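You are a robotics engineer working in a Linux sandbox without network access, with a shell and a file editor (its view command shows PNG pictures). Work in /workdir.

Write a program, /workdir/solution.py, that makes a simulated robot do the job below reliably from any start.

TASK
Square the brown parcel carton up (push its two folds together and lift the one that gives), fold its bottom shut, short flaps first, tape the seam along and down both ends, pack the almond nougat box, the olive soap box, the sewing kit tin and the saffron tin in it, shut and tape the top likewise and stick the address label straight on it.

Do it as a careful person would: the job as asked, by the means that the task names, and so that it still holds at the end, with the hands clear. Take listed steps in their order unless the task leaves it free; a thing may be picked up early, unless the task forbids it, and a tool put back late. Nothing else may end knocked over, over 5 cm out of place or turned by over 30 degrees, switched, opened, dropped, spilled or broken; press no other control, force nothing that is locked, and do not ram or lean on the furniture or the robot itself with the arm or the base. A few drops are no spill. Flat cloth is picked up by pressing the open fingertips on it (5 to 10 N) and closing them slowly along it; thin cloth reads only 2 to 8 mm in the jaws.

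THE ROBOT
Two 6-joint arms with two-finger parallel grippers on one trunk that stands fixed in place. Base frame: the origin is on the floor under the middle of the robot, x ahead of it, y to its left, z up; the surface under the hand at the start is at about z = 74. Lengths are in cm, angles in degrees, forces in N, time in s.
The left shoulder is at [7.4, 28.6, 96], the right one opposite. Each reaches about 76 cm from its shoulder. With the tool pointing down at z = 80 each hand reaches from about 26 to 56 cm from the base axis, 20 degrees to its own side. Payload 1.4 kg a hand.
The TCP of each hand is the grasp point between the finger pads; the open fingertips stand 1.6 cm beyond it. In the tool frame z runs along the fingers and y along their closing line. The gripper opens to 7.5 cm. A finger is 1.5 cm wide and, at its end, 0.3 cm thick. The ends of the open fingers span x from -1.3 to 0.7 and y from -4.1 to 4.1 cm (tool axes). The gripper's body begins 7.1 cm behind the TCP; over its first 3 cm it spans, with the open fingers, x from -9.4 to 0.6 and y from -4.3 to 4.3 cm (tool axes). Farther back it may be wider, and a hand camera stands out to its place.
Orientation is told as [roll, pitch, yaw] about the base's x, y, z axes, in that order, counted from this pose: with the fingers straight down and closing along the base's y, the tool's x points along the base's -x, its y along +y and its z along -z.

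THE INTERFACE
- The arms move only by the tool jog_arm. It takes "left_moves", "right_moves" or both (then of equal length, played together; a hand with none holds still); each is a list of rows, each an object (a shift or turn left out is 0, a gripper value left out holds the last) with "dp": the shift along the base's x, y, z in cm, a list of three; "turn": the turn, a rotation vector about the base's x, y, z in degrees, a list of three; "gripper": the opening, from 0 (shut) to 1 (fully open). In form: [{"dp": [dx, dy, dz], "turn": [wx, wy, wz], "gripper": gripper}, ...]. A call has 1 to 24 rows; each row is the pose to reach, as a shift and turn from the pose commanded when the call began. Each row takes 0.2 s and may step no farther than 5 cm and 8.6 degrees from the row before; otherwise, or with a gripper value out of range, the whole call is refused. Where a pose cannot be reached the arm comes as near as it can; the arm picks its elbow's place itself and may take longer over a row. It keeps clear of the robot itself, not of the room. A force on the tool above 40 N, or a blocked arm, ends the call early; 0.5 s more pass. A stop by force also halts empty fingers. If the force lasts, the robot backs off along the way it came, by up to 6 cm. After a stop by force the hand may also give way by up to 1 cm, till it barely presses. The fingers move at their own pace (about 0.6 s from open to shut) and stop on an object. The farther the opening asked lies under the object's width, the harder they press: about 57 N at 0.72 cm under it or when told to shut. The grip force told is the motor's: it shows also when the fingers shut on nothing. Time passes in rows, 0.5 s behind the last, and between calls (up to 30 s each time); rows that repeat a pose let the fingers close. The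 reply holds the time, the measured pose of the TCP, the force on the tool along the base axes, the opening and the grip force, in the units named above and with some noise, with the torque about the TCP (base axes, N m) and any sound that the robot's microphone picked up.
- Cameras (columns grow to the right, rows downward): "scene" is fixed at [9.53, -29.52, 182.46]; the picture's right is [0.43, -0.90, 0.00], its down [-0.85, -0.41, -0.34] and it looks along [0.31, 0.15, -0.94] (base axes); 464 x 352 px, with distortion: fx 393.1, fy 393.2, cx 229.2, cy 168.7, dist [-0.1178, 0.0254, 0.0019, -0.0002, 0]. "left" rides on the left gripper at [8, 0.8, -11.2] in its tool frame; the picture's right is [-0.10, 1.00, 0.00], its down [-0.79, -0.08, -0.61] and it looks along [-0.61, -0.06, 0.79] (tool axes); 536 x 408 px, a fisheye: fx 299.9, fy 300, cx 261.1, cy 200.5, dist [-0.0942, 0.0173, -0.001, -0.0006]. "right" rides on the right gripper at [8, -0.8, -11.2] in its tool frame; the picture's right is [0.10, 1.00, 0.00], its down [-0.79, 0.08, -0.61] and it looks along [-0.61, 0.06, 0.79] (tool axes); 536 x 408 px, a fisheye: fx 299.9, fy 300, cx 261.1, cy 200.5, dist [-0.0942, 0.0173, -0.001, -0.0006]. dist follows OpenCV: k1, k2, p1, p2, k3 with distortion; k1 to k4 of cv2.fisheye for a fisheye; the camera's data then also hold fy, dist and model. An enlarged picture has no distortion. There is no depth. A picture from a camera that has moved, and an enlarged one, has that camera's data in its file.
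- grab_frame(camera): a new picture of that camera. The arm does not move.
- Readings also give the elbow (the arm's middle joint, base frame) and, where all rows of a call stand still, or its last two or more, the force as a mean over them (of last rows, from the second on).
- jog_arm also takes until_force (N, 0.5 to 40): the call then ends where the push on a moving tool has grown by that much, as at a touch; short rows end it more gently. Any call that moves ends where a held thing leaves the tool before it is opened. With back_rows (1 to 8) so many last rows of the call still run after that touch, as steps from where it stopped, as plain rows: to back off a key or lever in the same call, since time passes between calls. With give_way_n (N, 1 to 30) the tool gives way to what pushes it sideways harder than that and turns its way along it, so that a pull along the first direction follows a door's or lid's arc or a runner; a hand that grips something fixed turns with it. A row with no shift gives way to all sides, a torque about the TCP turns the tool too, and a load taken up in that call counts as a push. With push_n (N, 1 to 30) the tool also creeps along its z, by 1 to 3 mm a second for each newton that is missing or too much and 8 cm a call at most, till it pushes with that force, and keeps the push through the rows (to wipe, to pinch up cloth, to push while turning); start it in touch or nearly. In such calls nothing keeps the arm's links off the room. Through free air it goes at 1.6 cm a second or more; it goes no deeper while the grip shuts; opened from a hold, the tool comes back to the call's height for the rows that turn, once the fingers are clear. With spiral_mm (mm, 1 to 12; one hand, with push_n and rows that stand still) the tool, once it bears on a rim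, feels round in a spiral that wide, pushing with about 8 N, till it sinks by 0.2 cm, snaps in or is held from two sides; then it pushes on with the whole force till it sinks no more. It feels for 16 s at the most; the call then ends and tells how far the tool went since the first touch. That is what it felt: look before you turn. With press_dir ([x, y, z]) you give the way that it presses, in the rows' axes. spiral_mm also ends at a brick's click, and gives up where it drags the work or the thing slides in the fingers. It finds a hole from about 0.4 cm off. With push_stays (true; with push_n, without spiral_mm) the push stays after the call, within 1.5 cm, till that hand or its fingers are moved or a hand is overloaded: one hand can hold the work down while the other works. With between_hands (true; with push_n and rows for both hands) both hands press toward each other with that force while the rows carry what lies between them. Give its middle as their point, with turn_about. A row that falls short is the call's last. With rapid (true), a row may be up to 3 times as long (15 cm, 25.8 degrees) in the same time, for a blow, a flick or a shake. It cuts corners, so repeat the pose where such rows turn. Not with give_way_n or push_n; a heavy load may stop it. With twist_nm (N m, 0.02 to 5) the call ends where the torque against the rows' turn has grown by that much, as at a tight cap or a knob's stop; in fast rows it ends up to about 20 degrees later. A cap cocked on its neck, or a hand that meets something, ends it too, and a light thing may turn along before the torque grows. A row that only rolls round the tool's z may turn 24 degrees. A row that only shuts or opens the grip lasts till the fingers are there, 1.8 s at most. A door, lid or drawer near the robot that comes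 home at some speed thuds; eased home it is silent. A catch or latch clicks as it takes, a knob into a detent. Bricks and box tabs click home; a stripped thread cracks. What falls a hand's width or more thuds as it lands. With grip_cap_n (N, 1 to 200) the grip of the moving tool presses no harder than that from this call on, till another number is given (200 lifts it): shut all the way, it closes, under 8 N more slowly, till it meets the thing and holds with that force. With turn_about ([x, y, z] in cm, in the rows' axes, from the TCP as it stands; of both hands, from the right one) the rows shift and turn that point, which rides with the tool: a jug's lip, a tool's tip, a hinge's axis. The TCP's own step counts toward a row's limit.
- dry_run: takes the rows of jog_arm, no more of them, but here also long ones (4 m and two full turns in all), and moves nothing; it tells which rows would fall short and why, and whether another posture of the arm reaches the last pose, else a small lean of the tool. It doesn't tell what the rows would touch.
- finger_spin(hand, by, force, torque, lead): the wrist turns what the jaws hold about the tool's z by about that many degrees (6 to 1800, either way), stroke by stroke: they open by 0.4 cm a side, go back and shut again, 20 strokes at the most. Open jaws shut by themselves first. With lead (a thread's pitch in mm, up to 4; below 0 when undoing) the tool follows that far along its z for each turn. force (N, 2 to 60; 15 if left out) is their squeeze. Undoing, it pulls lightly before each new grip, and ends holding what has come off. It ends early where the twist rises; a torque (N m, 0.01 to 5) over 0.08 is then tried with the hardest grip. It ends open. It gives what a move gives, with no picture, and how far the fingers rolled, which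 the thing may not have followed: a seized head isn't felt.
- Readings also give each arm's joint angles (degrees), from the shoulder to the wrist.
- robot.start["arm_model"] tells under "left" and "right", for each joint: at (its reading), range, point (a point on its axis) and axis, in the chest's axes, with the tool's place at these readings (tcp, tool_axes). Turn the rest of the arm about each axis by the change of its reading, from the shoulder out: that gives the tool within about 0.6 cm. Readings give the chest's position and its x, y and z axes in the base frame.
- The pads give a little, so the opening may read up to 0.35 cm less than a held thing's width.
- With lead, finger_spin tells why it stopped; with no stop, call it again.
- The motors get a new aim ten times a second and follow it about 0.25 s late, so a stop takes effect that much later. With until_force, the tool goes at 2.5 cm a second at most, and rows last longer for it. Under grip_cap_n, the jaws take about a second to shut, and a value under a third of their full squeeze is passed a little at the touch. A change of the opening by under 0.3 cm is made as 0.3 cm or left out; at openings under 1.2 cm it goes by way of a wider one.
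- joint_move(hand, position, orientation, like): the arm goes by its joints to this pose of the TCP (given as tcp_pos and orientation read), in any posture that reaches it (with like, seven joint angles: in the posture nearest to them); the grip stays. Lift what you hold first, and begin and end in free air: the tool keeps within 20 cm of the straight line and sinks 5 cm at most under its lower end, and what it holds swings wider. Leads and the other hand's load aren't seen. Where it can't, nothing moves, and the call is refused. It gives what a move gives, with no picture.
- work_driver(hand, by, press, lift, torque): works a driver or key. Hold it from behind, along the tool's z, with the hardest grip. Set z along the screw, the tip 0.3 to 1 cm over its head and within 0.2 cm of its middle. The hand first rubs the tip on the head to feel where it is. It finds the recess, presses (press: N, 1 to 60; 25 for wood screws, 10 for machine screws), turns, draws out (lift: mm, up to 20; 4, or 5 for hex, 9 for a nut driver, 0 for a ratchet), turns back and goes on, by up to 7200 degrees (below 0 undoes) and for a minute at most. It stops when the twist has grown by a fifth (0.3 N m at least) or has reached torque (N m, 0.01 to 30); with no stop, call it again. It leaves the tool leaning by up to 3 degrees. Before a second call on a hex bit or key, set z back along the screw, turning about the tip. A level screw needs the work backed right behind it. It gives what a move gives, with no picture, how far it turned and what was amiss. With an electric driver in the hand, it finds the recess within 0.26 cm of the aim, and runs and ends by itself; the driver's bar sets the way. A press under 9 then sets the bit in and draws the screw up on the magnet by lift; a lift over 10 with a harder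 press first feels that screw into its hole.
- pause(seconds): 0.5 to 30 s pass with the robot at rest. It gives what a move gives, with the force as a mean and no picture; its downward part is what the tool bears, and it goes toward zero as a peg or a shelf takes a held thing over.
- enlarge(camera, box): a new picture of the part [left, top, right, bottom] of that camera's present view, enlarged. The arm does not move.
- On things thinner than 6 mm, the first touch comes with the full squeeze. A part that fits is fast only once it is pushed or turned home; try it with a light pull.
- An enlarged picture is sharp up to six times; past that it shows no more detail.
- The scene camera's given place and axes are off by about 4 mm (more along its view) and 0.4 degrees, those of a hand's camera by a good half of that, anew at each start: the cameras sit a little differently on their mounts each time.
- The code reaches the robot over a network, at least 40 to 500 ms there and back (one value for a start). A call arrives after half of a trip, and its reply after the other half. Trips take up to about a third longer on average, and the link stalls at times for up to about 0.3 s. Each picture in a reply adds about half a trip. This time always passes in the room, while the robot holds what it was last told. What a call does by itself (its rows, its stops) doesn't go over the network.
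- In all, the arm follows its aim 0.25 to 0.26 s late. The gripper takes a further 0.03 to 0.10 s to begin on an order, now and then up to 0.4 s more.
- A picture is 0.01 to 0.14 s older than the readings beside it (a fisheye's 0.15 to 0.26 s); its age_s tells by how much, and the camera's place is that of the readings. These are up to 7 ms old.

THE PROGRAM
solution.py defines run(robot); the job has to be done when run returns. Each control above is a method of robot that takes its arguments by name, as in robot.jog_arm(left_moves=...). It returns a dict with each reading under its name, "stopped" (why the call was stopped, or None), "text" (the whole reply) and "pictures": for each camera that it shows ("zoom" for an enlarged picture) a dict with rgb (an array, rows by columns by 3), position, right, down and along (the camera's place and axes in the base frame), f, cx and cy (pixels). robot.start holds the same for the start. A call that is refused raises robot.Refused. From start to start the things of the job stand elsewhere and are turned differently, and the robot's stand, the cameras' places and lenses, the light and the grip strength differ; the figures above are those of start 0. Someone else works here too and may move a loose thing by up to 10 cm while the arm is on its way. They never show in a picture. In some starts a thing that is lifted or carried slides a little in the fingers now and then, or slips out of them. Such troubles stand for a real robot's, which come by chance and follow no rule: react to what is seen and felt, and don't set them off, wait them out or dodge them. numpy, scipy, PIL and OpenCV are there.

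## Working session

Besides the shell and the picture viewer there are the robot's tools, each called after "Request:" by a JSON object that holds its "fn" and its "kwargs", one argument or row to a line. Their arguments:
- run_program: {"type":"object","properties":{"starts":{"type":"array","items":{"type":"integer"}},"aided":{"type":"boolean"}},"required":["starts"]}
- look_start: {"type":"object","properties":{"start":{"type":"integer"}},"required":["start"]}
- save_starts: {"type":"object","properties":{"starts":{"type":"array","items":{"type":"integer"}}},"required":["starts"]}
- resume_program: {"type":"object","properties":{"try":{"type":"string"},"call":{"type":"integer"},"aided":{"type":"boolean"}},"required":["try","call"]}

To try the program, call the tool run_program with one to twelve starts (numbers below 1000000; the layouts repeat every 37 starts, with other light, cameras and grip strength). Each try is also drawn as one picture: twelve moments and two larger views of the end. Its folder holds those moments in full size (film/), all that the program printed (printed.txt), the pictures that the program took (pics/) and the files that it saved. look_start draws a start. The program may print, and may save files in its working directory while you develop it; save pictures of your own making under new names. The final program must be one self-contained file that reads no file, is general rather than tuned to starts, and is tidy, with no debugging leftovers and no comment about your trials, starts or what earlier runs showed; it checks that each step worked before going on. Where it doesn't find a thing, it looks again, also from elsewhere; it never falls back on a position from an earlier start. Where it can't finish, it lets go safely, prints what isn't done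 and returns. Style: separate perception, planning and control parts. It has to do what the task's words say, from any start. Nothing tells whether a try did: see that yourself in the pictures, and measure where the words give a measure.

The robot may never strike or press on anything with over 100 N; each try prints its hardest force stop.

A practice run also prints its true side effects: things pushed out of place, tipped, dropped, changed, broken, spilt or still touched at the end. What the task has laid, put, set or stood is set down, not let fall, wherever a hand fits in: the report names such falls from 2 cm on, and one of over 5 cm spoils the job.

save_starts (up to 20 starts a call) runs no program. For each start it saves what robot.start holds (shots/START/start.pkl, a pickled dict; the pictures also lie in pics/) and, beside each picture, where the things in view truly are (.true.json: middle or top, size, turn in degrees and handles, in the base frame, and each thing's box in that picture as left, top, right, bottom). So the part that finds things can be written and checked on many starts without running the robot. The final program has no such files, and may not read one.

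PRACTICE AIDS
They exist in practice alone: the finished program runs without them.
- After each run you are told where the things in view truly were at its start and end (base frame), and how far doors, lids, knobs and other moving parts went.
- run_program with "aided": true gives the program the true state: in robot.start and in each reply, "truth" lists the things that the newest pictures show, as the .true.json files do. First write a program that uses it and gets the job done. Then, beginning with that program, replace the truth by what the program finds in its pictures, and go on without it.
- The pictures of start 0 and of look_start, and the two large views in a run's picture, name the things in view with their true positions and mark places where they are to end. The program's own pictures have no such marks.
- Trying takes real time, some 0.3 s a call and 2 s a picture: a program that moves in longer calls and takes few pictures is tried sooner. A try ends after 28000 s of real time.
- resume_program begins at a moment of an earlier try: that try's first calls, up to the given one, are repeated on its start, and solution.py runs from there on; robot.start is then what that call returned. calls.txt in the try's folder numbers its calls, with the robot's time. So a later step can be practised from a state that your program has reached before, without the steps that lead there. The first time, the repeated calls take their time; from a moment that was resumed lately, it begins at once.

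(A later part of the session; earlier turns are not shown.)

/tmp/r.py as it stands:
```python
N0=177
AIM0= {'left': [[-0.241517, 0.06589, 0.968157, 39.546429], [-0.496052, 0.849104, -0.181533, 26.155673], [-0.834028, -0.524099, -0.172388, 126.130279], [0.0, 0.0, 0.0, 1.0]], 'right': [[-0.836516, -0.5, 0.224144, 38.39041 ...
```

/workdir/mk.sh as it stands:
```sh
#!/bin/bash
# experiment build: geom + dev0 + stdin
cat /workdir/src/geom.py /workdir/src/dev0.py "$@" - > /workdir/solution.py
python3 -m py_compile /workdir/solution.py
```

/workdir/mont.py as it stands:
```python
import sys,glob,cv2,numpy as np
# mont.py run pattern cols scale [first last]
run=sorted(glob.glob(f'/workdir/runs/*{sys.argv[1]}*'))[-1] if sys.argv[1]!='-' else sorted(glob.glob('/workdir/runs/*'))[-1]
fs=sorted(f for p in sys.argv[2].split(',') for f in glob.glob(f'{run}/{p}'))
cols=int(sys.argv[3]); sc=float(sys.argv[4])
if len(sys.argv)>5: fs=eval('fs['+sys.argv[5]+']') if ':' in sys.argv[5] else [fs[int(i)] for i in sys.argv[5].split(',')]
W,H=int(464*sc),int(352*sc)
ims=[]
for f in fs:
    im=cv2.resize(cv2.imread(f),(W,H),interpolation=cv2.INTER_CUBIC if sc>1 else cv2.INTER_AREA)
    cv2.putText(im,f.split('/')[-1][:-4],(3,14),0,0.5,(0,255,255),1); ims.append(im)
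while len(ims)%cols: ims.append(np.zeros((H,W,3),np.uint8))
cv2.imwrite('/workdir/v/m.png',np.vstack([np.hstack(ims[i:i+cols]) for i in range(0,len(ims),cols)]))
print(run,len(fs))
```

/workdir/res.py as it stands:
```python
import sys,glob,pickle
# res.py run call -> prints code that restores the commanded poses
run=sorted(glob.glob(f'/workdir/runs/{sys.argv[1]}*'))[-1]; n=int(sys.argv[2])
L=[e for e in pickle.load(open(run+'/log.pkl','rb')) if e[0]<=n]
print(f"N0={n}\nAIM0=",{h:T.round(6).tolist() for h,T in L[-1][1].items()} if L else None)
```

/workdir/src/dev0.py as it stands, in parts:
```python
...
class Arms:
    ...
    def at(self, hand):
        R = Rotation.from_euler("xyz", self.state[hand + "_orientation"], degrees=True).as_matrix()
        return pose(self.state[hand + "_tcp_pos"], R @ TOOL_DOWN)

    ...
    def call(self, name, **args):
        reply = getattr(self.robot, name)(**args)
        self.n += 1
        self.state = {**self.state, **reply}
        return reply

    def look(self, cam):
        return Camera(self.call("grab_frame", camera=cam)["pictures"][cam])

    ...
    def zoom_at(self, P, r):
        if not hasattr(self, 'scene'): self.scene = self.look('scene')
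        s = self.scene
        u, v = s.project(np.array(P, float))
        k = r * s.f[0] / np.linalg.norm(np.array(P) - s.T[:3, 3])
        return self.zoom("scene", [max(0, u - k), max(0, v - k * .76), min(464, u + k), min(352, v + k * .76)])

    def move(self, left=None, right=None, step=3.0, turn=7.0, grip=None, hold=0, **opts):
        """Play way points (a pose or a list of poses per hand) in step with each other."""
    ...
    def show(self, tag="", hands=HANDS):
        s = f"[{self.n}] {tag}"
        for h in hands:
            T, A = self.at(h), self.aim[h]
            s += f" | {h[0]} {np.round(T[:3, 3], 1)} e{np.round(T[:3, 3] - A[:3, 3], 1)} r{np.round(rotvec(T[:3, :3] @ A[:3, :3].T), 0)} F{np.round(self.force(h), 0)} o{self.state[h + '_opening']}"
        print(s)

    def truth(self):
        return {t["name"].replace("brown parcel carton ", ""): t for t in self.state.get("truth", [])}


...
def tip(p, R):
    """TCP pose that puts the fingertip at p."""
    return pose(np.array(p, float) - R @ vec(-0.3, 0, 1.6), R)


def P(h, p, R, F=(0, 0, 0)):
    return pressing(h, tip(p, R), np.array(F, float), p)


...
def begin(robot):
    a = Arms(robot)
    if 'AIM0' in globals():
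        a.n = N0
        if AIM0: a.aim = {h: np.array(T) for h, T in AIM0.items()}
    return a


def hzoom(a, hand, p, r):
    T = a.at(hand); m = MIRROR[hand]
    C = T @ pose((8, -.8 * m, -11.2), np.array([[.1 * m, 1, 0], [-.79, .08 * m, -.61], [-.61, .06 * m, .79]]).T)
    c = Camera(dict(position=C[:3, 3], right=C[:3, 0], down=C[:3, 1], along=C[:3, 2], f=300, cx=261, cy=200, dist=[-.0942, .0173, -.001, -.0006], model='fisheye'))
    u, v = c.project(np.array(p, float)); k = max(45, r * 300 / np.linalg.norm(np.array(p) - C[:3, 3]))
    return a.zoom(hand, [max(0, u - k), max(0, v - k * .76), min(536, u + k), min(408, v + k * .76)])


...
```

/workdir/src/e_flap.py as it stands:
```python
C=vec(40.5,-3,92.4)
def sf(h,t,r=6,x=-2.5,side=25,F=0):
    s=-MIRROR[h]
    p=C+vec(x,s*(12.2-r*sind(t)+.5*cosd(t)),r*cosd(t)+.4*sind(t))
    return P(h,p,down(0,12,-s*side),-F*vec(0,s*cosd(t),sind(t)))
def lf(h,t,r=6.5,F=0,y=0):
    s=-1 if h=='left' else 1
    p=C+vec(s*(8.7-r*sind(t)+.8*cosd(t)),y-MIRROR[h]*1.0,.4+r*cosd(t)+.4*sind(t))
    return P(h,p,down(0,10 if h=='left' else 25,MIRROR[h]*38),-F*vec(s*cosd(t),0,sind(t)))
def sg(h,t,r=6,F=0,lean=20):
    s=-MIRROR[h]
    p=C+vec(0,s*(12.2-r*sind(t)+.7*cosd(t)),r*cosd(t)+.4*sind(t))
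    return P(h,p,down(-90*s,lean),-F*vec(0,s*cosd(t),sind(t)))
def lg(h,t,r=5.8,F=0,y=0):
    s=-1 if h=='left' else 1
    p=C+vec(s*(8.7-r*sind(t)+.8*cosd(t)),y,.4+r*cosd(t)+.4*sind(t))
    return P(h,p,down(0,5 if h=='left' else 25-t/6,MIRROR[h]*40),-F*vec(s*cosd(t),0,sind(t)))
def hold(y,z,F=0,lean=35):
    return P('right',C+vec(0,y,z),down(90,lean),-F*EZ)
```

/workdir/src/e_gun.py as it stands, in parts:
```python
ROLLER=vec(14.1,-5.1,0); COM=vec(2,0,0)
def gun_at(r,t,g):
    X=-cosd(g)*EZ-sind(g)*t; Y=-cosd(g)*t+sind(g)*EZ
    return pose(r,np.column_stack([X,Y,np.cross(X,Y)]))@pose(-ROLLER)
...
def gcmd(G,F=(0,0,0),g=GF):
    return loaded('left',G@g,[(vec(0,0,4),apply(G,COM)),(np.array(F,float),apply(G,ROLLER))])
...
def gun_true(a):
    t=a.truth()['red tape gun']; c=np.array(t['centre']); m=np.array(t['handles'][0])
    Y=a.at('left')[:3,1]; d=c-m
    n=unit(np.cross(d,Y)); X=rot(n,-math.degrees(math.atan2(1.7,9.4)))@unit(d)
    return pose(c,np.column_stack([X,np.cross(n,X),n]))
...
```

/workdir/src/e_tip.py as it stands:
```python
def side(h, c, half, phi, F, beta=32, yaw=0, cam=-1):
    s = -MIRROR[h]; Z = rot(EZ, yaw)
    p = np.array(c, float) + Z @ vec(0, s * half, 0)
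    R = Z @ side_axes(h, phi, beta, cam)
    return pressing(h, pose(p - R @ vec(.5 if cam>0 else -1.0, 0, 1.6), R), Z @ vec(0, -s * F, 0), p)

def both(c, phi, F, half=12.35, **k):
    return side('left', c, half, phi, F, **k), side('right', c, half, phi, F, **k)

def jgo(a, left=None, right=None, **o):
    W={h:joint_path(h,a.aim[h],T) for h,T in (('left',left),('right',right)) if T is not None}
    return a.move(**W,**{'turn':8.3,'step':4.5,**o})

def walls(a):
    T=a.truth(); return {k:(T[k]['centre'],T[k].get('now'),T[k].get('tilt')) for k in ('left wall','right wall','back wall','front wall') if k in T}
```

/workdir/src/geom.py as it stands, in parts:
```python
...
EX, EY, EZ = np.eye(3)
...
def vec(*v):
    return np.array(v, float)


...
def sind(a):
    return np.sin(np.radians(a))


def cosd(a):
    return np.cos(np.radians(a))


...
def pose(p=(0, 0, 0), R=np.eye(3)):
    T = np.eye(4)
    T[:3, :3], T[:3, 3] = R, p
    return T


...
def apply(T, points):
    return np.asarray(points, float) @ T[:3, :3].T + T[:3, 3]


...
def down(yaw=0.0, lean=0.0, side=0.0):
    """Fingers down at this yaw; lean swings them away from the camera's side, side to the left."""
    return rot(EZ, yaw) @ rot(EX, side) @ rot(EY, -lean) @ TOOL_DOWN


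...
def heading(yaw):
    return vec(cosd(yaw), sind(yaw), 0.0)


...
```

Request:
{"fn": "resume_program", "kwargs": {
  "try": "066_start7",
  "call": 177,
  "aided": true
}}

```text
start 7: the program ran to its end; ended at 389 s after 6 calls; force stops 0; side effects: parcel gun is still touched; picture: runs/067_start7/film.png
truly, at the start (base frame, cm): brown parcel carton middle [46.0, 4.5, 74.2], turned -90.0 degrees; almond nougat box middle [60.4, -43.7, 75.3], turned -1.0 degrees; brown parcel carton inside top [41.5, 4.5, 82.8], turned -90.0 degrees; olive soap box middle [39.0, -31.2, 75.7], turned -88.0 degrees; sewing kit tin middle [51.2, -30.5, 75.2], turned -71.0 degrees; saffron tin middle [36.4, -46.7, 75.2], turned -98.0 degrees; address label middle [50.5, 42.5, 81.5], turned -90.0 degrees; drawer front panel middle [38.3, -70.0, 77.6], turned -90.0 degrees; softener insert middle [42.5, -53.6, 75.9], turned -87.0 degrees; label feeder middle [53.1, 42.5, 77.7], turned -90.0 degrees; liquid detergent gate middle [55.0, -54.0, 76.8], turned -85.0 degrees; red tape gun middle [49.4, 26.5, 76.9], turned 0.0 degrees; soap drawer body middle [54.6, -70.0, 76.4], turned -90.0 degrees; bleach insert middle [41.5, -85.9, 75.9], turned -94.0 degrees; brown parcel carton left bottom flap middle [37.0, 8.0, 74.9], turned to 0.0 degrees (shut 90.0, open 0.0); brown parcel carton left wall middle [46.0, 8.0, 74.9], turned to 2.0 degrees (shut 90.0, open 0.0)
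truly, at the end (base frame, cm): brown parcel carton middle [33.6, 5.6, 87.6], turned -125.0 degrees; almond nougat box middle [60.4, -43.7, 75.3], turned -1.0 degrees; brown parcel carton inside top [40.7, 0.6, 92.1], turned -125.0 degrees; olive soap box middle [39.0, -31.2, 75.7], turned -88.0 degrees; sewing kit tin middle [51.2, -30.5, 75.2], turned -71.0 degrees; saffron tin middle [36.4, -46.7, 75.2], turned -98.0 degrees; address label middle [50.5, 42.5, 81.5], turned -90.0 degrees; red tape gun middle [48.2, 35.9, 106.5], turned -90.0 degrees; brown parcel carton right wall middle [33.4, -9.6, 87.6], turned to 87.7 degrees (shut 90.0, open 0.0); brown parcel carton right bottom flap middle [36.0, -6.3, 91.6], turned to 99.6 degrees (shut 90.0, open 0.0); brown parcel carton back bottom flap middle [43.8, -2.5, 92.7], turned to 90.2 degrees (shut 90.0, open 0.0); brown parcel carton back wall middle [47.4, -5.0, 87.6], turned to 92.3 degrees (shut 90.0, open 0.0); brown parcel carton right top flap middle [33.4, -9.6, 78.7], turned to -0.1 degrees (shut 90.0, open 0.0); brown parcel carton front bottom flap middle [37.1, 3.1, 92.7], turned to 90.4 degrees (shut 90.0, open 0.0); brown parcel carton back top flap middle [47.3, -5.0, 78.3], turned to 0.7 degrees (shut 90.0, open 0.0); brown parcel carton left bottom flap middle [44.9, 6.8, 91.7], turned to 98.7 degrees (shut 90.0, open 0.0)
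truly, parts that move: brown parcel carton left bottom flap turns from 90 (shut) to 0 (open) degrees: 0 at the start, 0 to 98.7 on the way, 98.7 at the end; brown parcel carton left wall turns from 90 (shut) to 0 (open) degrees: 2 at the start, 2 to 87.7 on the way, 87.7 at the end; brown parcel carton front bottom flap turns from 90 (shut) to 0 (open) degrees: 90.5 at the start, 90.4 to 90.5 on the way, 90.4 at the end; brown parcel carton back bottom flap turns from 90 (shut) to 0 (open) degrees: 90.2 at the start, 90.2 to 90.2 on the way, 90.2 at the end; brown parcel carton right bottom flap turns from 90 (shut) to 0 (open) degrees: 99.6 at the start, 99.6 to 99.6 on the way, 99.6 at the end; brown parcel carton right wall turns from 90 (shut) to 0 (open) degrees: 87.7 at the start, 87.7 to 87.7 on the way, 87.7 at the end; brown parcel carton back wall turns from 90 (shut) to 0 (open) degrees: 92.3 at the start, 92.3 to 92.3 on the way, 92.3 at the end; brown parcel carton right top flap turns from 90 (shut) to 0 (open) degrees: -0.1 at the start, -0.1 to -0.1 on the way, -0.1 at the end
  true roller [ 48.3  22.  100.8] [ 0.   -0.74 -0.67]
[181] pushed roller [47.9 21.9 99.8] X [-0.   -0.7  -0.71] F [-1.6, -1.6, -5.2] M [0.41, 0.03, 0.09] 2.19 
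[181]  {'right wall': 87.7, 'right b': 99.6, 'back b': 90.2, 'front b': 90.4, 'left b': 98.7} [40.7, 0.6, 92.1] -125.0

{'right wall': [33.4, -9.6, 87.6], 'right bottom flap': [36.0, -6.3, 91.6], 'back bottom flap': [43.8, -2.5, 92.7], 'back wall': [47.4, -5.0, 87.6], 'right top flap': [33.4, -9.6, 78.7], 'front bottom flap': [37.1, 3.1, 92.7], 'back top flap': [47.3, -5.0, 78.3], 'left bottom flap': [44.9, 6.8, 91.7]}
```

```bash
cd /workdir; python3 res.py 067 183 > /tmp/r.py; ./mk.sh /tmp/r.py src/e_tip.py src/e_flap.py src/e_gun.py <<'E'
def run(robot):
    a=begin(robot); g=g57
    c=vec(40.4,.3,92.9); t=heading(-125); n=heading(-35)
    def st(tag):
        print(tag,'HEARD',a.state.pop('heard',''))
        a.look('scene'); 
        try: G=gun_true(a); r=apply(G,ROLLER)-c; print('  true roller s,n,z',np.round([r@t,r@n,r[2]],1),'gamma',round(-math.degrees(math.asin(G[:3,0]@t))),a.truth()['inside']['top'],a.truth()['inside']['yaw'],a.state['left_ft_force'])
        except KeyError: pass
    def cmd(s,z,ga,Ft=0,Fz=0): return gcmd(gun_at(c+(s+1.0)*t+z*EZ,t,ga),Ft*t+Fz*EZ,g)
    R=down(75,35,10); p=c+6.3*n-2*t
    jgo(a,None,tip(p+4*EZ,R)); a.move(right=P('right',p,R,(0,0,-12)),step=1.5,hold=1); a.show('hold')
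    a.move(left=[cmd(-8,6,-20),cmd(6,4,10)],hold=0); st('above')
    a.move(left=[cmd(6,1.25,10,0,-5),cmd(11,1.25,30,0,-5)],step=1,hold=2); st('top')
    a.move(left=[cmd(12.35+1.25*sind(u),1.25*cosd(u),30+u/4.5,-4*sind(u),-4*cosd(u)) for u in (0,30,60,90)],step=.7,hold=2); st('corner'); a.zoom_at(c+12*t,10)
    a.move(left=[cmd(13.6,-5,50,-4)],step=.7,hold=2); st('wall'); a.zoom_at(c+12*t,10)
E
```

```text
(no output)
```

Request:
{"fn": "resume_program", "kwargs": {
  "try": "067_start7",
  "call": 183,
  "aided": true
}}

```text
start 7: the program ran to its end; ended at 404 s after 13 calls; force stops 0; side effects: parcel back bottom is still touched; parcel gun is still touched; picture: runs/068_start7/film.png
truly, at the start (base frame, cm): brown parcel carton middle [46.0, 4.5, 74.2], turned -90.0 degrees; almond nougat box middle [60.4, -43.7, 75.3], turned -1.0 degrees; brown parcel carton inside top [41.5, 4.5, 82.8], turned -90.0 degrees; olive soap box middle [39.0, -31.2, 75.7], turned -88.0 degrees; sewing kit tin middle [51.2, -30.5, 75.2], turned -71.0 degrees; saffron tin middle [36.4, -46.7, 75.2], turned -98.0 degrees; address label middle [50.5, 42.5, 81.5], turned -90.0 degrees; drawer front panel middle [38.3, -70.0, 77.6], turned -90.0 degrees; softener insert middle [42.5, -53.6, 75.9], turned -87.0 degrees; label feeder middle [53.1, 42.5, 77.7], turned -90.0 degrees; liquid detergent gate middle [55.0, -54.0, 76.8], turned -85.0 degrees; red tape gun middle [49.4, 26.5, 76.9], turned 0.0 degrees; soap drawer body middle [54.6, -70.0, 76.4], turned -90.0 degrees; bleach insert middle [41.5, -85.9, 75.9], turned -94.0 degrees; brown parcel carton left bottom flap middle [37.0, 8.0, 74.9], turned to 0.0 degrees (shut 90.0, open 0.0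); brown parcel carton left wall middle [46.0, 8.0, 74.9], turned to 2.0 degrees (shut 90.0, open 0.0)
truly, at the end (base frame, cm): brown parcel carton middle [33.6, 5.6, 87.6], turned -125.0 degrees; almond nougat box middle [60.4, -43.7, 75.3], turned -1.0 degrees; brown parcel carton inside top [40.6, 0.6, 92.1], turned -125.0 degrees; olive soap box middle [39.0, -31.2, 75.7], turned -88.0 degrees; sewing kit tin middle [51.2, -30.5, 75.2], turned -71.0 degrees; saffron tin middle [36.4, -46.7, 75.2], turned -98.0 degrees; address label middle [50.5, 42.5, 81.5], turned -90.0 degrees; brown parcel carton back bottom flap middle [43.8, -2.5, 92.7], turned to 90.5 degrees (shut 90.0, open 0.0); brown parcel carton back wall middle [47.3, -5.0, 87.6], turned to 92.3 degrees (shut 90.0, open 0.0); brown parcel carton right bottom flap middle [36.0, -6.3, 91.6], turned to 99.6 degrees (shut 90.0, open 0.0); brown parcel carton front bottom flap middle [37.1, 3.1, 92.7], turned to 90.5 degrees (shut 90.0, open 0.0); red tape gun middle [35.9, -6.1, 109.1], turned 59.0 degrees; brown parcel carton right wall middle [33.4, -9.6, 87.6], turned to 87.7 degrees (shut 90.0, open 0.0); brown parcel carton left bottom flap middle [44.9, 6.9, 91.7], turned to 98.7 degrees (shut 90.0, open 0.0); brown parcel carton back top flap middle [47.3, -5.0, 78.3], turned to 0.6 degrees (shut 90.0, open 0.0); brown parcel carton right top flap middle [33.4, -9.6, 78.7], turned to -0.1 degrees (shut 90.0, open 0.0)
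truly, parts that move: brown parcel carton left bottom flap turns from 90 (shut) to 0 (open) degrees: 0 at the start, 0 to 98.7 on the way, 98.7 at the end; brown parcel carton left wall turns from 90 (shut) to 0 (open) degrees: 2 at the start, 2 to 87.7 on the way, 87.7 at the end; brown parcel carton right wall turns from 90 (shut) to 0 (open) degrees: 87.7 at the start, 87.7 to 87.7 on the way, 87.7 at the end; brown parcel carton right bottom flap turns from 90 (shut) to 0 (open) degrees: 99.6 at the start, 99.6 to 99.6 on the way, 99.6 at the end; brown parcel carton back wall turns from 90 (shut) to 0 (open) degrees: 92.3 at the start, 92.3 to 92.3 on the way, 92.3 at the end; brown parcel carton back bottom flap turns from 90 (shut) to 0 (open) degrees: 90.2 at the start, 90.2 to 90.5 on the way, 90.5 at the end; brown parcel carton right top flap turns from 90 (shut) to 0 (open) degrees: -0.1 at the start, -0.1 to -0.1 on the way, -0.1 at the end; brown parcel carton back top flap turns from 90 (shut) to 0 (open) degrees: 0.4 at the start, 0.4 to 0.7 on the way, 0.6 at the end
[185] hold | l [ 47.3  43.2 116.5] e[ 0.1  0.4 -2.1] r[1. 3. 2.] F[-1. -2. -5.] o2.19 | r [45.2 -6.7 94.6] e[ 0.4 -1.5  5.5] r[ 7. -5.  1.] F[ 2. -1. 17.] o0.0
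above HEARD 
  true roller s,n,z [6.9 0.2 4.2] gamma 10 [40.6, 0.6, 92.1] -125.0 [-2.4, 5.8, -12.6]
  !! SHORT call 188 24 3.6
top HEARD rip
  true roller s,n,z [ 7.2 -0.2  1.2] gamma 22 [40.6, 0.6, 92.1] -125.0 [0.5, 2.5, -0.6]
  !! out of reach left -11.3 [ 89.  58.  14.  58. 163. -22.]
  !! SHORT call 190 16 0.9
corner HEARD 
  true roller s,n,z [ 7.3 -0.1  1.2] gamma 22 [40.6, 0.6, 92.1] -125.0 [0.1, 1.9, -1.3]
  !! out of reach left -9.1 [ 89.  58.  14.  58. 163. -22.]
  !! SHORT call 194 9 1.1
wall HEARD 
  true roller s,n,z [ 7.3 -0.1  1.2] gamma 22 [40.6, 0.6, 92.1] -125.0 [0.7, 1.5, -1.0]
```

```bash
cd /workdir; python3 mont.py - 'pics/*zoom.png,pics/*scene.png' 2 1.2 -4:
```

```text
/workdir/runs/068_start7 4
```

View /workdir/v/m.png

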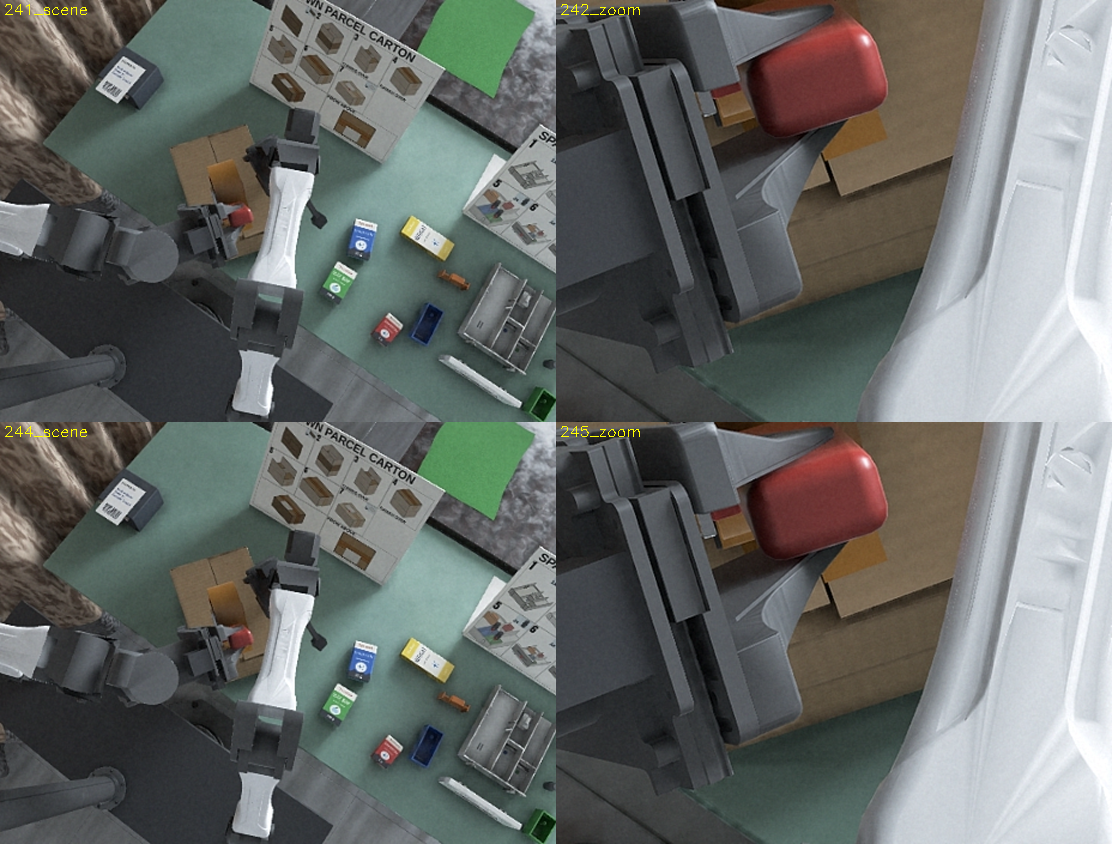

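```bash
cd /workdir; python3 res.py 068 188 > /tmp/r.py; ./mk.sh /tmp/r.py src/e_tip.py src/e_flap.py src/e_gun.py <<'E'
def run(robot):
    a=begin(robot); g=g57
    c=vec(40.4,.3,92.9); t=heading(-125); n=heading(-35)
    def cmd(s,z,ga,Ft=0,Fz=0): return gcmd(gun_at(c+(s+1.0)*t+z*EZ,t,ga),Ft*t+Fz*EZ,g)
    a.aim['left']=a.at('left'); print(a.state['text'])
    A=a.aim['left']
    for d in ((0,-1,0),(0,0,-1),(-1,0,0),(0,-1,-1)):
        rows=[dict(dp=(k*vec(*d)).tolist()) for k in range(1,16)]
        r=robot.dry_run(left_moves=rows); print(d,{k:v for k,v in r.items() if k!='pictures'})
E
```

```text
(no output)
```

Request:
{"fn": "resume_program", "kwargs": {
  "try": "068_start7",
  "call": 188,
  "aided": true
}}

```text
start 7: the program ran to its end; ended at 403 s after 4 calls; force stops 0; side effects: parcel back bottom is still touched; parcel gun is still touched; picture: runs/069_start7/film.png
truly, at the start (base frame, cm): brown parcel carton middle [46.0, 4.5, 74.2], turned -90.0 degrees; almond nougat box middle [60.4, -43.7, 75.3], turned -1.0 degrees; brown parcel carton inside top [41.5, 4.5, 82.8], turned -90.0 degrees; olive soap box middle [39.0, -31.2, 75.7], turned -88.0 degrees; sewing kit tin middle [51.2, -30.5, 75.2], turned -71.0 degrees; saffron tin middle [36.4, -46.7, 75.2], turned -98.0 degrees; address label middle [50.5, 42.5, 81.5], turned -90.0 degrees; drawer front panel middle [38.3, -70.0, 77.6], turned -90.0 degrees; softener insert middle [42.5, -53.6, 75.9], turned -87.0 degrees; label feeder middle [53.1, 42.5, 77.7], turned -90.0 degrees; liquid detergent gate middle [55.0, -54.0, 76.8], turned -85.0 degrees; red tape gun middle [49.4, 26.5, 76.9], turned 0.0 degrees; soap drawer body middle [54.6, -70.0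, 76.4], turned -90.0 degrees; bleach insert middle [41.5, -85.9, 75.9], turned -94.0 degrees; brown parcel carton left bottom flap middle [37.0, 8.0, 74.9], turned to 0.0 degrees (shut 90.0, open 0.0); brown parcel carton left wall middle [46.0, 8.0, 74.9], turned to 2.0 degrees (shut 90.0, open 0.0)
truly, at the end (base frame, cm): brown parcel carton middle [33.6, 5.6, 87.6], turned -125.0 degrees; almond nougat box middle [60.4, -43.7, 75.3], turned -1.0 degrees; brown parcel carton inside top [40.6, 0.6, 92.1], turned -125.0 degrees; olive soap box middle [39.0, -31.2, 75.7], turned -88.0 degrees; sewing kit tin middle [51.2, -30.5, 75.2], turned -71.0 degrees; saffron tin middle [36.4, -46.7, 75.2], turned -98.0 degrees; address label middle [50.5, 42.5, 81.5], turned -90.0 degrees; brown parcel carton back bottom flap middle [43.8, -2.5, 92.7], turned to 90.5 degrees (shut 90.0, open 0.0); brown parcel carton back wall middle [47.3, -5.0, 87.6], turned to 92.3 degrees (shut 90.0, open 0.0); brown parcel carton right bottom flap middle [36.0, -6.3, 91.6], turned to 99.6 degrees (shut 90.0, open 0.0); brown parcel carton front bottom flap middle [37.1, 3.1, 92.7], turned to 90.5 degrees (shut 90.0, open 0.0); red tape gun middle [35.9, -6.0, 109.1], turned 59.0 degrees; brown parcel carton right wall middle [33.4, -9.6, 87.6], turned to 87.7 degrees (shut 90.0, open 0.0); brown parcel carton left bottom flap middle [44.9, 6.9, 91.7], turned to 98.7 degrees (shut 90.0, open 0.0); brown parcel carton back top flap middle [47.3, -5.0, 78.3], turned to 0.6 degrees (shut 90.0, open 0.0); brown parcel carton right top flap middle [33.4, -9.6, 78.7], turned to -0.1 degrees (shut 90.0, open 0.0)
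truly, parts that move: brown parcel carton left bottom flap turns from 90 (shut) to 0 (open) degrees: 0 at the start, 0 to 98.7 on the way, 98.7 at the end; brown parcel carton left wall turns from 90 (shut) to 0 (open) degrees: 2 at the start, 2 to 87.7 on the way, 87.7 at the end; brown parcel carton right wall turns from 90 (shut) to 0 (open) degrees: 87.7 at the start, 87.7 to 87.7 on the way, 87.7 at the end; brown parcel carton right bottom flap turns from 90 (shut) to 0 (open) degrees: 99.6 at the start, 99.6 to 99.6 on the way, 99.6 at the end; brown parcel carton back bottom flap turns from 90 (shut) to 0 (open) degrees: 90.2 at the start, 90.2 to 90.5 on the way, 90.5 at the end; brown parcel carton back wall turns from 90 (shut) to 0 (open) degrees: 92.3 at the start, 92.3 to 92.3 on the way, 92.3 at the end; brown parcel carton right top flap turns from 90 (shut) to 0 (open) degrees: -0.1 at the start, -0.1 to -0.1 on the way, -0.1 at the end; brown parcel carton front bottom flap turns from 90 (shut) to 0 (open) degrees: 90.4 at the start, 90.4 to 90.5 on the way, 90.5 at the end
'name': 'brown parcel carton inside', 'top': [40.6, 0.6, 92.1], 'size': [22.8, 15.8], 'yaw': -125.0}, {'name': 'olive soap box', 'centre': [39.0, -31.2, 75.7], 'size': [5.4, 8.5, 3.4], 'yaw': -88.0, 'tilt': 0, 'foot_top_z': [74.0, 77.4]}, {'name': 'sewing kit tin', 'centre': [51.2, -30.5, 75.2], 'size': [5.6, 9.2, 2.4], 'yaw': -71.0, 'tilt': 0, 'foot_top_z': [74.0, 76.4]}, {'name': 'saffron tin', 'centre': [36.4, -46.7, 75.2], 'size': [4.6, 6.6, 2.4], 'yaw': -98.0, 'tilt': 0, 'foot_top_z': [74.0, 76.4]}, {'name': 'address label', 'centre': [50.5, 42.5, 81.5], 'size': [7.6, 11.4, 0.0], 'yaw': -90.0, 'tilt': 0, 'foot_top_z': [81.4, 81.6]}, {'name': 'brown parcel carton back bottom flap',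 'centre': [43.8, -2.5, 92.7], 'handles': [[38.7, -3.7, 92.6]], 'moves': 'turns', 'axis': [-0.58, -0.82, 0.0], 'pivot': [47.3, -5.0, 92.7], 'now': 90.5, 'shut_open': [90.0, 0.0]}, {'name': 'brown parcel carton back wall', 'centre': [47.3, -5.0, 87.6], 'moves': 'turns', 'axis': [0.0, 0.0, 1.0], 'pivot': [40.2, -14.7, 87.6], 'now': 92.3, 'shut_open': [90.0, 0.0]}, {'name': 'brown parcel carton right bottom flap', 'centre': [36.0, -6.3, 91.6], 'handles': [[35.9, -1.9, 91.0]], 'moves': 'turns', 'axis': [-0.79, 0.61, 0.0], 'pivot': [33.4, -9.6, 92.3], 'now': 99.6, 'shut_open': [90.0, 0.0]}, {'name': 'brown parcel carton front bottom flap', 'centre': [37.1, 3.1, 92.7], 'handles': [[42.2, 4.3, 92.6]], 'moves': 'turns', 'axis': [0.58, 0.82, 0.0], 'pivot': [33.6, 5.6, 92.7], 'now': 90.5, 'shut_open': [90.0, 0.0]}, {'name': 'red tape gun', 'centre': [35.9, -6.0, 109.1], 'size': [30.7, 12.5, 5.8], 'yaw': 59.0, 'tilt': 92, 'foot_top_z': [92.4, 125.8], 'handles': [[33.1, -10.2, 117.1]]}, {'name': 'brown parcel carton right wall', 'centre': [33.4, -9.6, 87.6], 'moves': 'turns', 'axis': [0.0, 0.0, 1.0], 'pivot': [26.8, -4.3, 87.6], 'now': 87.7, 'shut_open': [90.0, 0.0]}, {'name': 'brown parcel carton left bottom flap', 'centre': [44.9, 6.9, 91.7], 'handles': [[45.0, 2.5, 91.1]], 'moves': 'turns', 'axis': [0.79, -0.61, 0.0], 'pivot': [47.5, 10.2, 92.3], 'now': 98.7, 'shut_open': [90.0, 0.0]}, {'name': 'brown parcel carton back top flap', 'centre': [47.3, -5.0, 78.3], 'handles': [[47.3, -4.9, 74.8]], 'moves': 'turns', 'axis': [0.58, 0.82, 0.0], 'pivot': [47.3, -5.0, 82.6], 'now': 0.6, 'shut_open': [90.0, 0.0]}, {'name': 'brown parcel carton left wall', 'centre': [47.5, 10.2, 87.6], 'moves': 'turns', 'axis': [0.0, 0.0, 1.0], 'pivot': [54.1, 4.9, 87.6], 'now': 87.7, 'shut_open': [90.0, 0.0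]}]}
```

```bash
cd /workdir; python3 - <<'E'
import re
s=open('runs/069_start7/printed.txt').read()
for line in s.split('\n'):
    i=line.find("'truth'")
    print(line[:i if i>0 else 200][:900])
E
```

```text
time_s: 402.3
left_tcp_pos: [31.52, -10.96, 120.0]
left_orientation: [36.9, -65.0, -68.9]
left_ft_force: [0.3, 2.8, -1.7]
left_wrist_torque: [0.04, -0.08, 0.01]
left_opening: 2.19
left_gripper_force: 51.8
left_joint angles: [70.3, 12.8, 0.0, 65.0, 37.7, 128.2, 0.8]
left_elbow: [8.59, 22.59, 121.7]
left hand out of reach, approached as far as the arm can: row 15 (row 15: the arm would meet the other arm; short by 0.9 cm and 1.0 degrees)
right_tcp_pos: [45.28, -6.69, 94.54]
right_orientation: [12.6, -32.3, 68.1]
right_ft_force: [0.6, -0.7, 14.9]
right_wrist_torque: [-0.05, -0.03, 0.01]
right_opening: 0.0
right_gripper_force: 11.1
right_joint angles: [23.0, 35.3, 0.0, 67.9, 62.3, 58.4, -44.7]
right_elbow: [21.9, -23.21, 117.5]
left joints allow a turn about the tool's z of: [0.0, -110.0]
chest position: [-0.03, 0.01, 95.99]
chest axes: [[1.0, 0.0, 0.0003], [0.0, 1.0, 0.0], [-0.0003, 0.0, 1.0]]
heard: rip
(0, -1, 0) {'stopped': None, 'text': 'left hand would fall short: row 1, 2, 3, 4, 5, 6, 7, 8, 9, 10, 11, 12, 13, 14, 15 (row 1: the arm would meet the other arm; short by 1.0 cm and 0.0 degrees; no clear posture reaches the last pose from here)', 'left hand would fall short': 'row 1, 2, 3, 4, 5, 6, 7, 8, 9, 10, 11, 12, 13, 14, 15 (row 1: the arm would meet the other arm; short by 1.0 cm and 0.0 degrees; no clear posture reaches the last pose from here)', 
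(0, 0, -1) {'stopped': None, 'text': 'left hand would fall short: row 1, 2, 3, 4, 5, 6, 7, 8, 9, 10, 11, 12, 13, 14, 15 (row 1: the arm would meet the other arm; short by 0.7 cm and 0.0 degrees; another posture of the arm reaches the last pose)', 'left hand would fall short': 'row 1, 2, 3, 4, 5, 6, 7, 8, 9, 10, 11, 12, 13, 14, 15 (row 1: the arm would meet the other arm; short by 0.7 cm and 0.0 degrees; another posture of the arm reaches the last pose)', 
(-1, 0, 0) {'stopped': None, 'text': 'left hand would fall short: row 1, 2, 3, 4, 5, 6, 7, 8, 9, 10, 11, 12, 13, 14, 15 (row 1: the arm would meet the other arm; short by 0.9 cm and 0.0 degrees; another posture of the arm reaches the last pose)', 'left hand would fall short': 'row 1, 2, 3, 4, 5, 6, 7, 8, 9, 10, 11, 12, 13, 14, 15 (row 1: the arm would meet the other arm; short by 0.9 cm and 0.0 degrees; another posture of the arm reaches the last pose)', 
(0, -1, -1) {'stopped': None, 'text': 'left hand would fall short: row 1, 2, 3, 4, 5, 6, 7, 8, 9, 10, 11, 12, 13, 14, 15 (row 1: the arm would meet the other arm; short by 1.3 cm and 0.0 degrees; no clear posture reaches the last pose from here)', 'left hand would fall short': 'row 1, 2, 3, 4, 5, 6, 7, 8, 9, 10, 11, 12, 13, 14, 15 (row 1: the arm would meet the other arm; short by 1.3 cm and 0.0 degrees; no clear posture reaches the last pose from here)', 
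```

```bash
cd /workdir; python3 res.py 067 183 > /tmp/r.py; ./mk.sh /tmp/r.py src/e_tip.py src/e_flap.py src/e_gun.py <<'E'
def run(robot):
    a=begin(robot); g=g57
    c=vec(40.4,.3,92.9); t=heading(-125); n=heading(-35)
    def st(tag):
        print(tag,'HEARD',a.state.pop('heard',''))
        a.look('scene'); 
        try: G=gun_true(a); r=apply(G,ROLLER)-c; print('  true roller s,n,z',np.round([r@t,r@n,r[2]],1),'gamma',round(-math.degrees(math.asin(G[:3,0]@t))),a.truth()['right wall']['centre'],a.state['left_ft_force'])
        except KeyError: pass
    def cmd(s,z,ga,Ft=0,Fz=0): return gcmd(gun_at(c+(s+.5)*t+z*EZ,t,ga),Ft*t+Fz*EZ,g)
    jgo(a,None,pose((38,-36,92),down(50,50)))
    a.move(left=[cmd(-8,6,-20),cmd(6,4,10)],hold=0); st('above')
    a.move(left=[cmd(6,1.25,10,0,-4),cmd(11.5,1.25,20,0,-4)],step=1,hold=2); st('top')
    a.move(left=[cmd(12.35+1.25*sind(u),1.25*cosd(u),20+u/3.5,0,-3*cosd(u)) for u in (0,30,60,90)],step=.7,hold=2); st('corner'); a.zoom_at(c+12*t,10)
    a.move(left=[cmd(12.6,-2,48),cmd(11,-5,48)],step=.7,hold=2); st('wall'); a.zoom_at(c+12*t,10); hzoom(a,'right',c+12*t-3*EZ,10)
    a.move(left=[cmd(14,-5,48)],step=.7,hold=2); st('off'); a.zoom_at(c+12*t,10); hzoom(a,'right',c+12*t-3*EZ,10)
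E
```

```text
(no output)
```

Request:
{"fn": "resume_program", "kwargs": {
  "try": "067_start7",
  "call": 183,
  "aided": true
}}

```text
start 7: the program ran to its end; ended at 411 s after 17 calls; force stops 0; side effects: parcel gun is still touched; picture: runs/070_start7/film.png
truly, at the start (base frame, cm): brown parcel carton middle [46.0, 4.5, 74.2], turned -90.0 degrees; almond nougat box middle [60.4, -43.7, 75.3], turned -1.0 degrees; brown parcel carton inside top [41.5, 4.5, 82.8], turned -90.0 degrees; olive soap box middle [39.0, -31.2, 75.7], turned -88.0 degrees; sewing kit tin middle [51.2, -30.5, 75.2], turned -71.0 degrees; saffron tin middle [36.4, -46.7, 75.2], turned -98.0 degrees; address label middle [50.5, 42.5, 81.5], turned -90.0 degrees; drawer front panel middle [38.3, -70.0, 77.6], turned -90.0 degrees; softener insert middle [42.5, -53.6, 75.9], turned -87.0 degrees; label feeder middle [53.1, 42.5, 77.7], turned -90.0 degrees; liquid detergent gate middle [55.0, -54.0, 76.8], turned -85.0 degrees; red tape gun middle [49.4, 26.5, 76.9], turned 0.0 degrees; soap drawer body middle [54.6, -70.0, 76.4], turned -90.0 degrees; bleach insert middle [41.5, -85.9, 75.9], turned -94.0 degrees; brown parcel carton left bottom flap middle [37.0, 8.0, 74.9], turned to 0.0 degrees (shut 90.0, open 0.0); brown parcel carton left wall middle [46.0, 8.0, 74.9], turned to 2.0 degrees (shut 90.0, open 0.0)
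truly, at the end (base frame, cm): brown parcel carton middle [34.8, 7.0, 87.6], turned -126.0 degrees; almond nougat box middle [60.4, -43.7, 75.3], turned -1.0 degrees; brown parcel carton inside top [41.8, 1.8, 92.1], turned -126.0 degrees; olive soap box middle [39.0, -31.2, 75.7], turned -88.0 degrees; sewing kit tin middle [51.2, -30.5, 75.2], turned -71.0 degrees; saffron tin middle [36.4, -46.7, 75.2], turned -98.0 degrees; address label middle [50.5, 42.5, 81.5], turned -90.0 degrees; red tape gun middle [29.9, -16.4, 101.9], turned 54.0 degrees; softener insert middle [42.5, -53.6, 75.9], turned -87.0 degrees; liquid detergent gate middle [55.0, -54.0, 76.8], turned -85.0 degrees; brown parcel carton right wall middle [34.4, -8.3, 87.6], turned to 87.7 degrees (shut 90.0, open 0.0); brown parcel carton right bottom flap middle [37.1, -4.9, 91.6], turned to 99.5 degrees (shut 90.0, open 0.0); brown parcel carton right top flap middle [34.4, -8.2, 78.7], turned to -0.1 degrees (shut 90.0, open 0.0); brown parcel carton back bottom flap middle [44.9, -1.3, 92.7], turned to 90.2 degrees (shut 90.0, open 0.0); drawer front panel middle [38.3, -70.0, 77.6], turned -90.0 degrees; brown parcel carton front bottom flap middle [38.3, 4.4, 92.7], turned to 90.5 degrees (shut 90.0, open 0.0)
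truly, parts that move: brown parcel carton left bottom flap turns from 90 (shut) to 0 (open) degrees: 0 at the start, 0 to 98.7 on the way, 98.7 at the end; brown parcel carton left wall turns from 90 (shut) to 0 (open) degrees: 2 at the start, 2 to 2 on the way, 2 at the end; brown parcel carton right wall turns from 90 (shut) to 0 (open) degrees: 87.7 at the start, 87.7 to 87.7 on the way, 87.7 at the end; brown parcel carton right bottom flap turns from 90 (shut) to 0 (open) degrees: 99.6 at the start, 99.5 to 99.6 on the way, 99.5 at the end; brown parcel carton back bottom flap turns from 90 (shut) to 0 (open) degrees: 90.2 at the start, 90.2 to 90.2 on the way, 90.2 at the end; brown parcel carton back wall turns from 90 (shut) to 0 (open) degrees: 92.3 at the start, 92.3 to 92.3 on the way, 92.3 at the end; brown parcel carton right top flap turns from 90 (shut) to 0 (open) degrees: -0.1 at the start, -0.1 to -0.1 on the way, -0.1 at the end; brown parcel carton front bottom flap turns from 90 (shut) to 0 (open) degrees: 90.4 at the start, 90.4 to 90.5 on the way, 90.5 at the end
above HEARD 
  true roller s,n,z [6.4 0.1 4.4] gamma 10 [33.4, -9.6, 87.6] [-2.7, 4.9, -12.5]
top HEARD rip
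  true roller s,n,z [10.8  0.3  1.2] gamma 22 [33.6, -9.8, 87.6] [0.3, 2.6, -2.5]
  !! out of reach left -6.0 [ 89.  54.  14.  54. 156. -14.]
  !! SHORT call 189 23 4.0
corner HEARD 
  true roller s,n,z [14.2  1.1 -0.4] gamma 40 [33.6, -9.7, 87.6] [0.4, -2.4, -2.3]
  !! out of reach left -3.7 [ 89.  55.  14.  53. 156. -15.]
wall HEARD 
  true roller s,n,z [11.9  1.  -5.4] gamma 42 [34.4, -8.3, 87.6] [-0.1, -4.1, -2.2]
off HEARD 
  true roller s,n,z [14.1  1.2 -4.9] gamma 42 [34.4, -8.3, 87.6] [-0.3, 3.7, -4.9]
```

```bash
cd /workdir; python3 mont.py - 'pics/*zoom.png' 3 1 -5:
```

```text
/workdir/runs/070_start7 5
```

View /workdir/v/m.png

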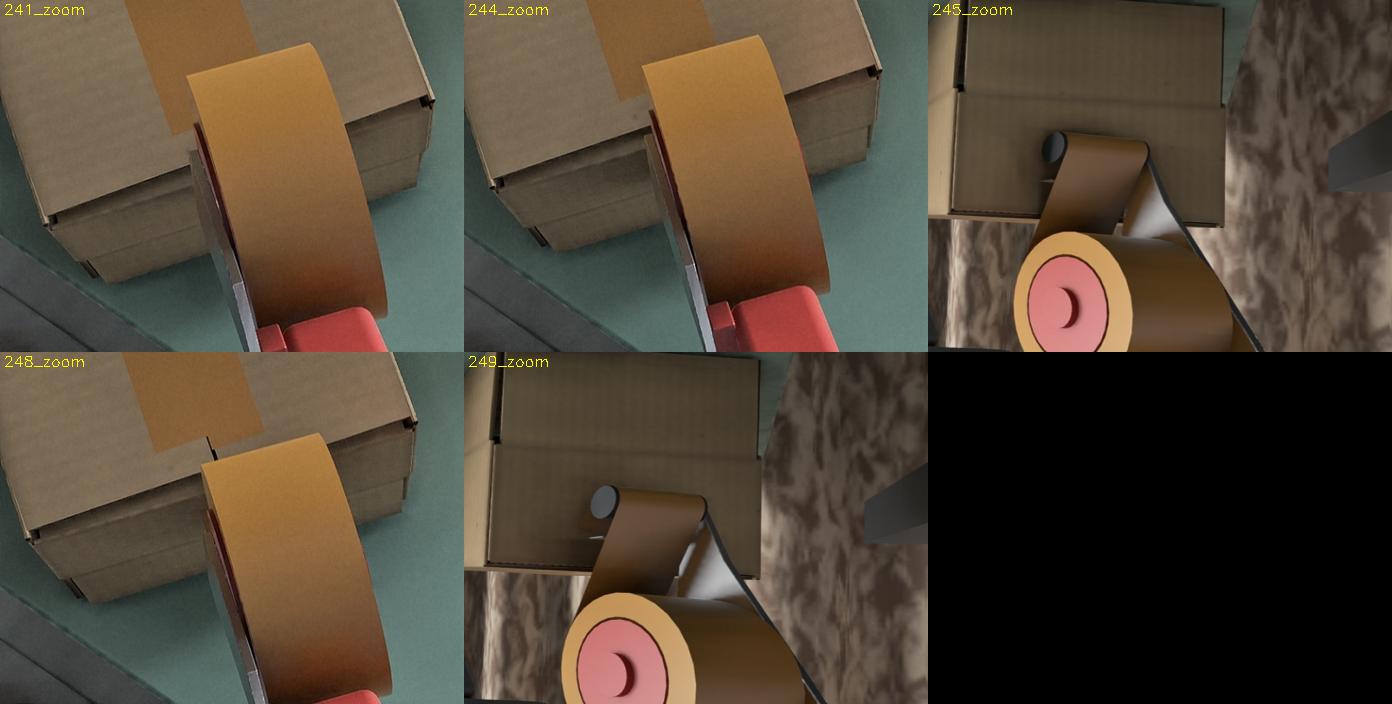

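```bash
cd /workdir; python3 - <<'E'
s=open('src/dev0.py').read()
s=s.replace("""        self.state = {**self.state, **reply}
""","""        self.state = {**self.state, **reply}
        if reply.get("heard"): print("  HEARD", self.n, reply["heard"])
        for k in reply:
            if "out of reach" in k: print("  SHORT", self.n, k[:5], reply[k][:110])
""")
open('src/dev0.py','w').write(s)
E
python3 res.py 067 183 > /tmp/r.py; ./mk.sh /tmp/r.py src/e_tip.py src/e_flap.py src/e_gun.py <<'E'
def run(robot):
    a=begin(robot); g=g57
    c=vec(40.4,.3,92.9); t=heading(-125); n=heading(-35)
    def st(tag,z=True):
        a.look('scene'); 
        try: G=gun_true(a); r=apply(G,ROLLER)-c; print(a.n,tag,'s,n,z',np.round([r@t,r@n,r[2]],1),'gamma',round(-math.degrees(math.asin(G[:3,0]@t))),a.state['left_ft_force'])
        except KeyError: pass
        if z: hzoom(a,'right',c-7*t+EZ,9)
    def cmd(s,z,ga,Ft=0,Fz=0): return gcmd(gun_at(c+(s+.5)*t+z*EZ,t,ga),Ft*t+Fz*EZ,g)
    jgo(a,None,pose((45,-14,90),down(80,35)),grip={'right':7.5})
    a.move(left=[cmd(-11,6,-20),cmd(-11,3,0)],hold=0); st('above',0)
    a.move(left=[cmd(-11,1.25,0,0,-2)],step=1,hold=2); st('2N')
    a.move(left=[cmd(-11,1.25,0,0,-5)],step=1,hold=2); st('5N')
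    a.move(left=[cmd(-8.5,1.25,0,0,-5)],step=1,hold=2); st('roll')
    for ga in (10,20,30,40):
        a.move(left=[cmd(-8.5,1.25,ga,0,-5)],step=1,turn=4,hold=2); st(f'g{ga}',ga in (20,40))
    a.move(left=[cmd(-6,1.25,40,0,-5)],step=1,hold=2); st('roll')
    a.move(left=[cmd(-5,4,40)],step=1,hold=2); st('lift')
E
```

```text
(no output)
```

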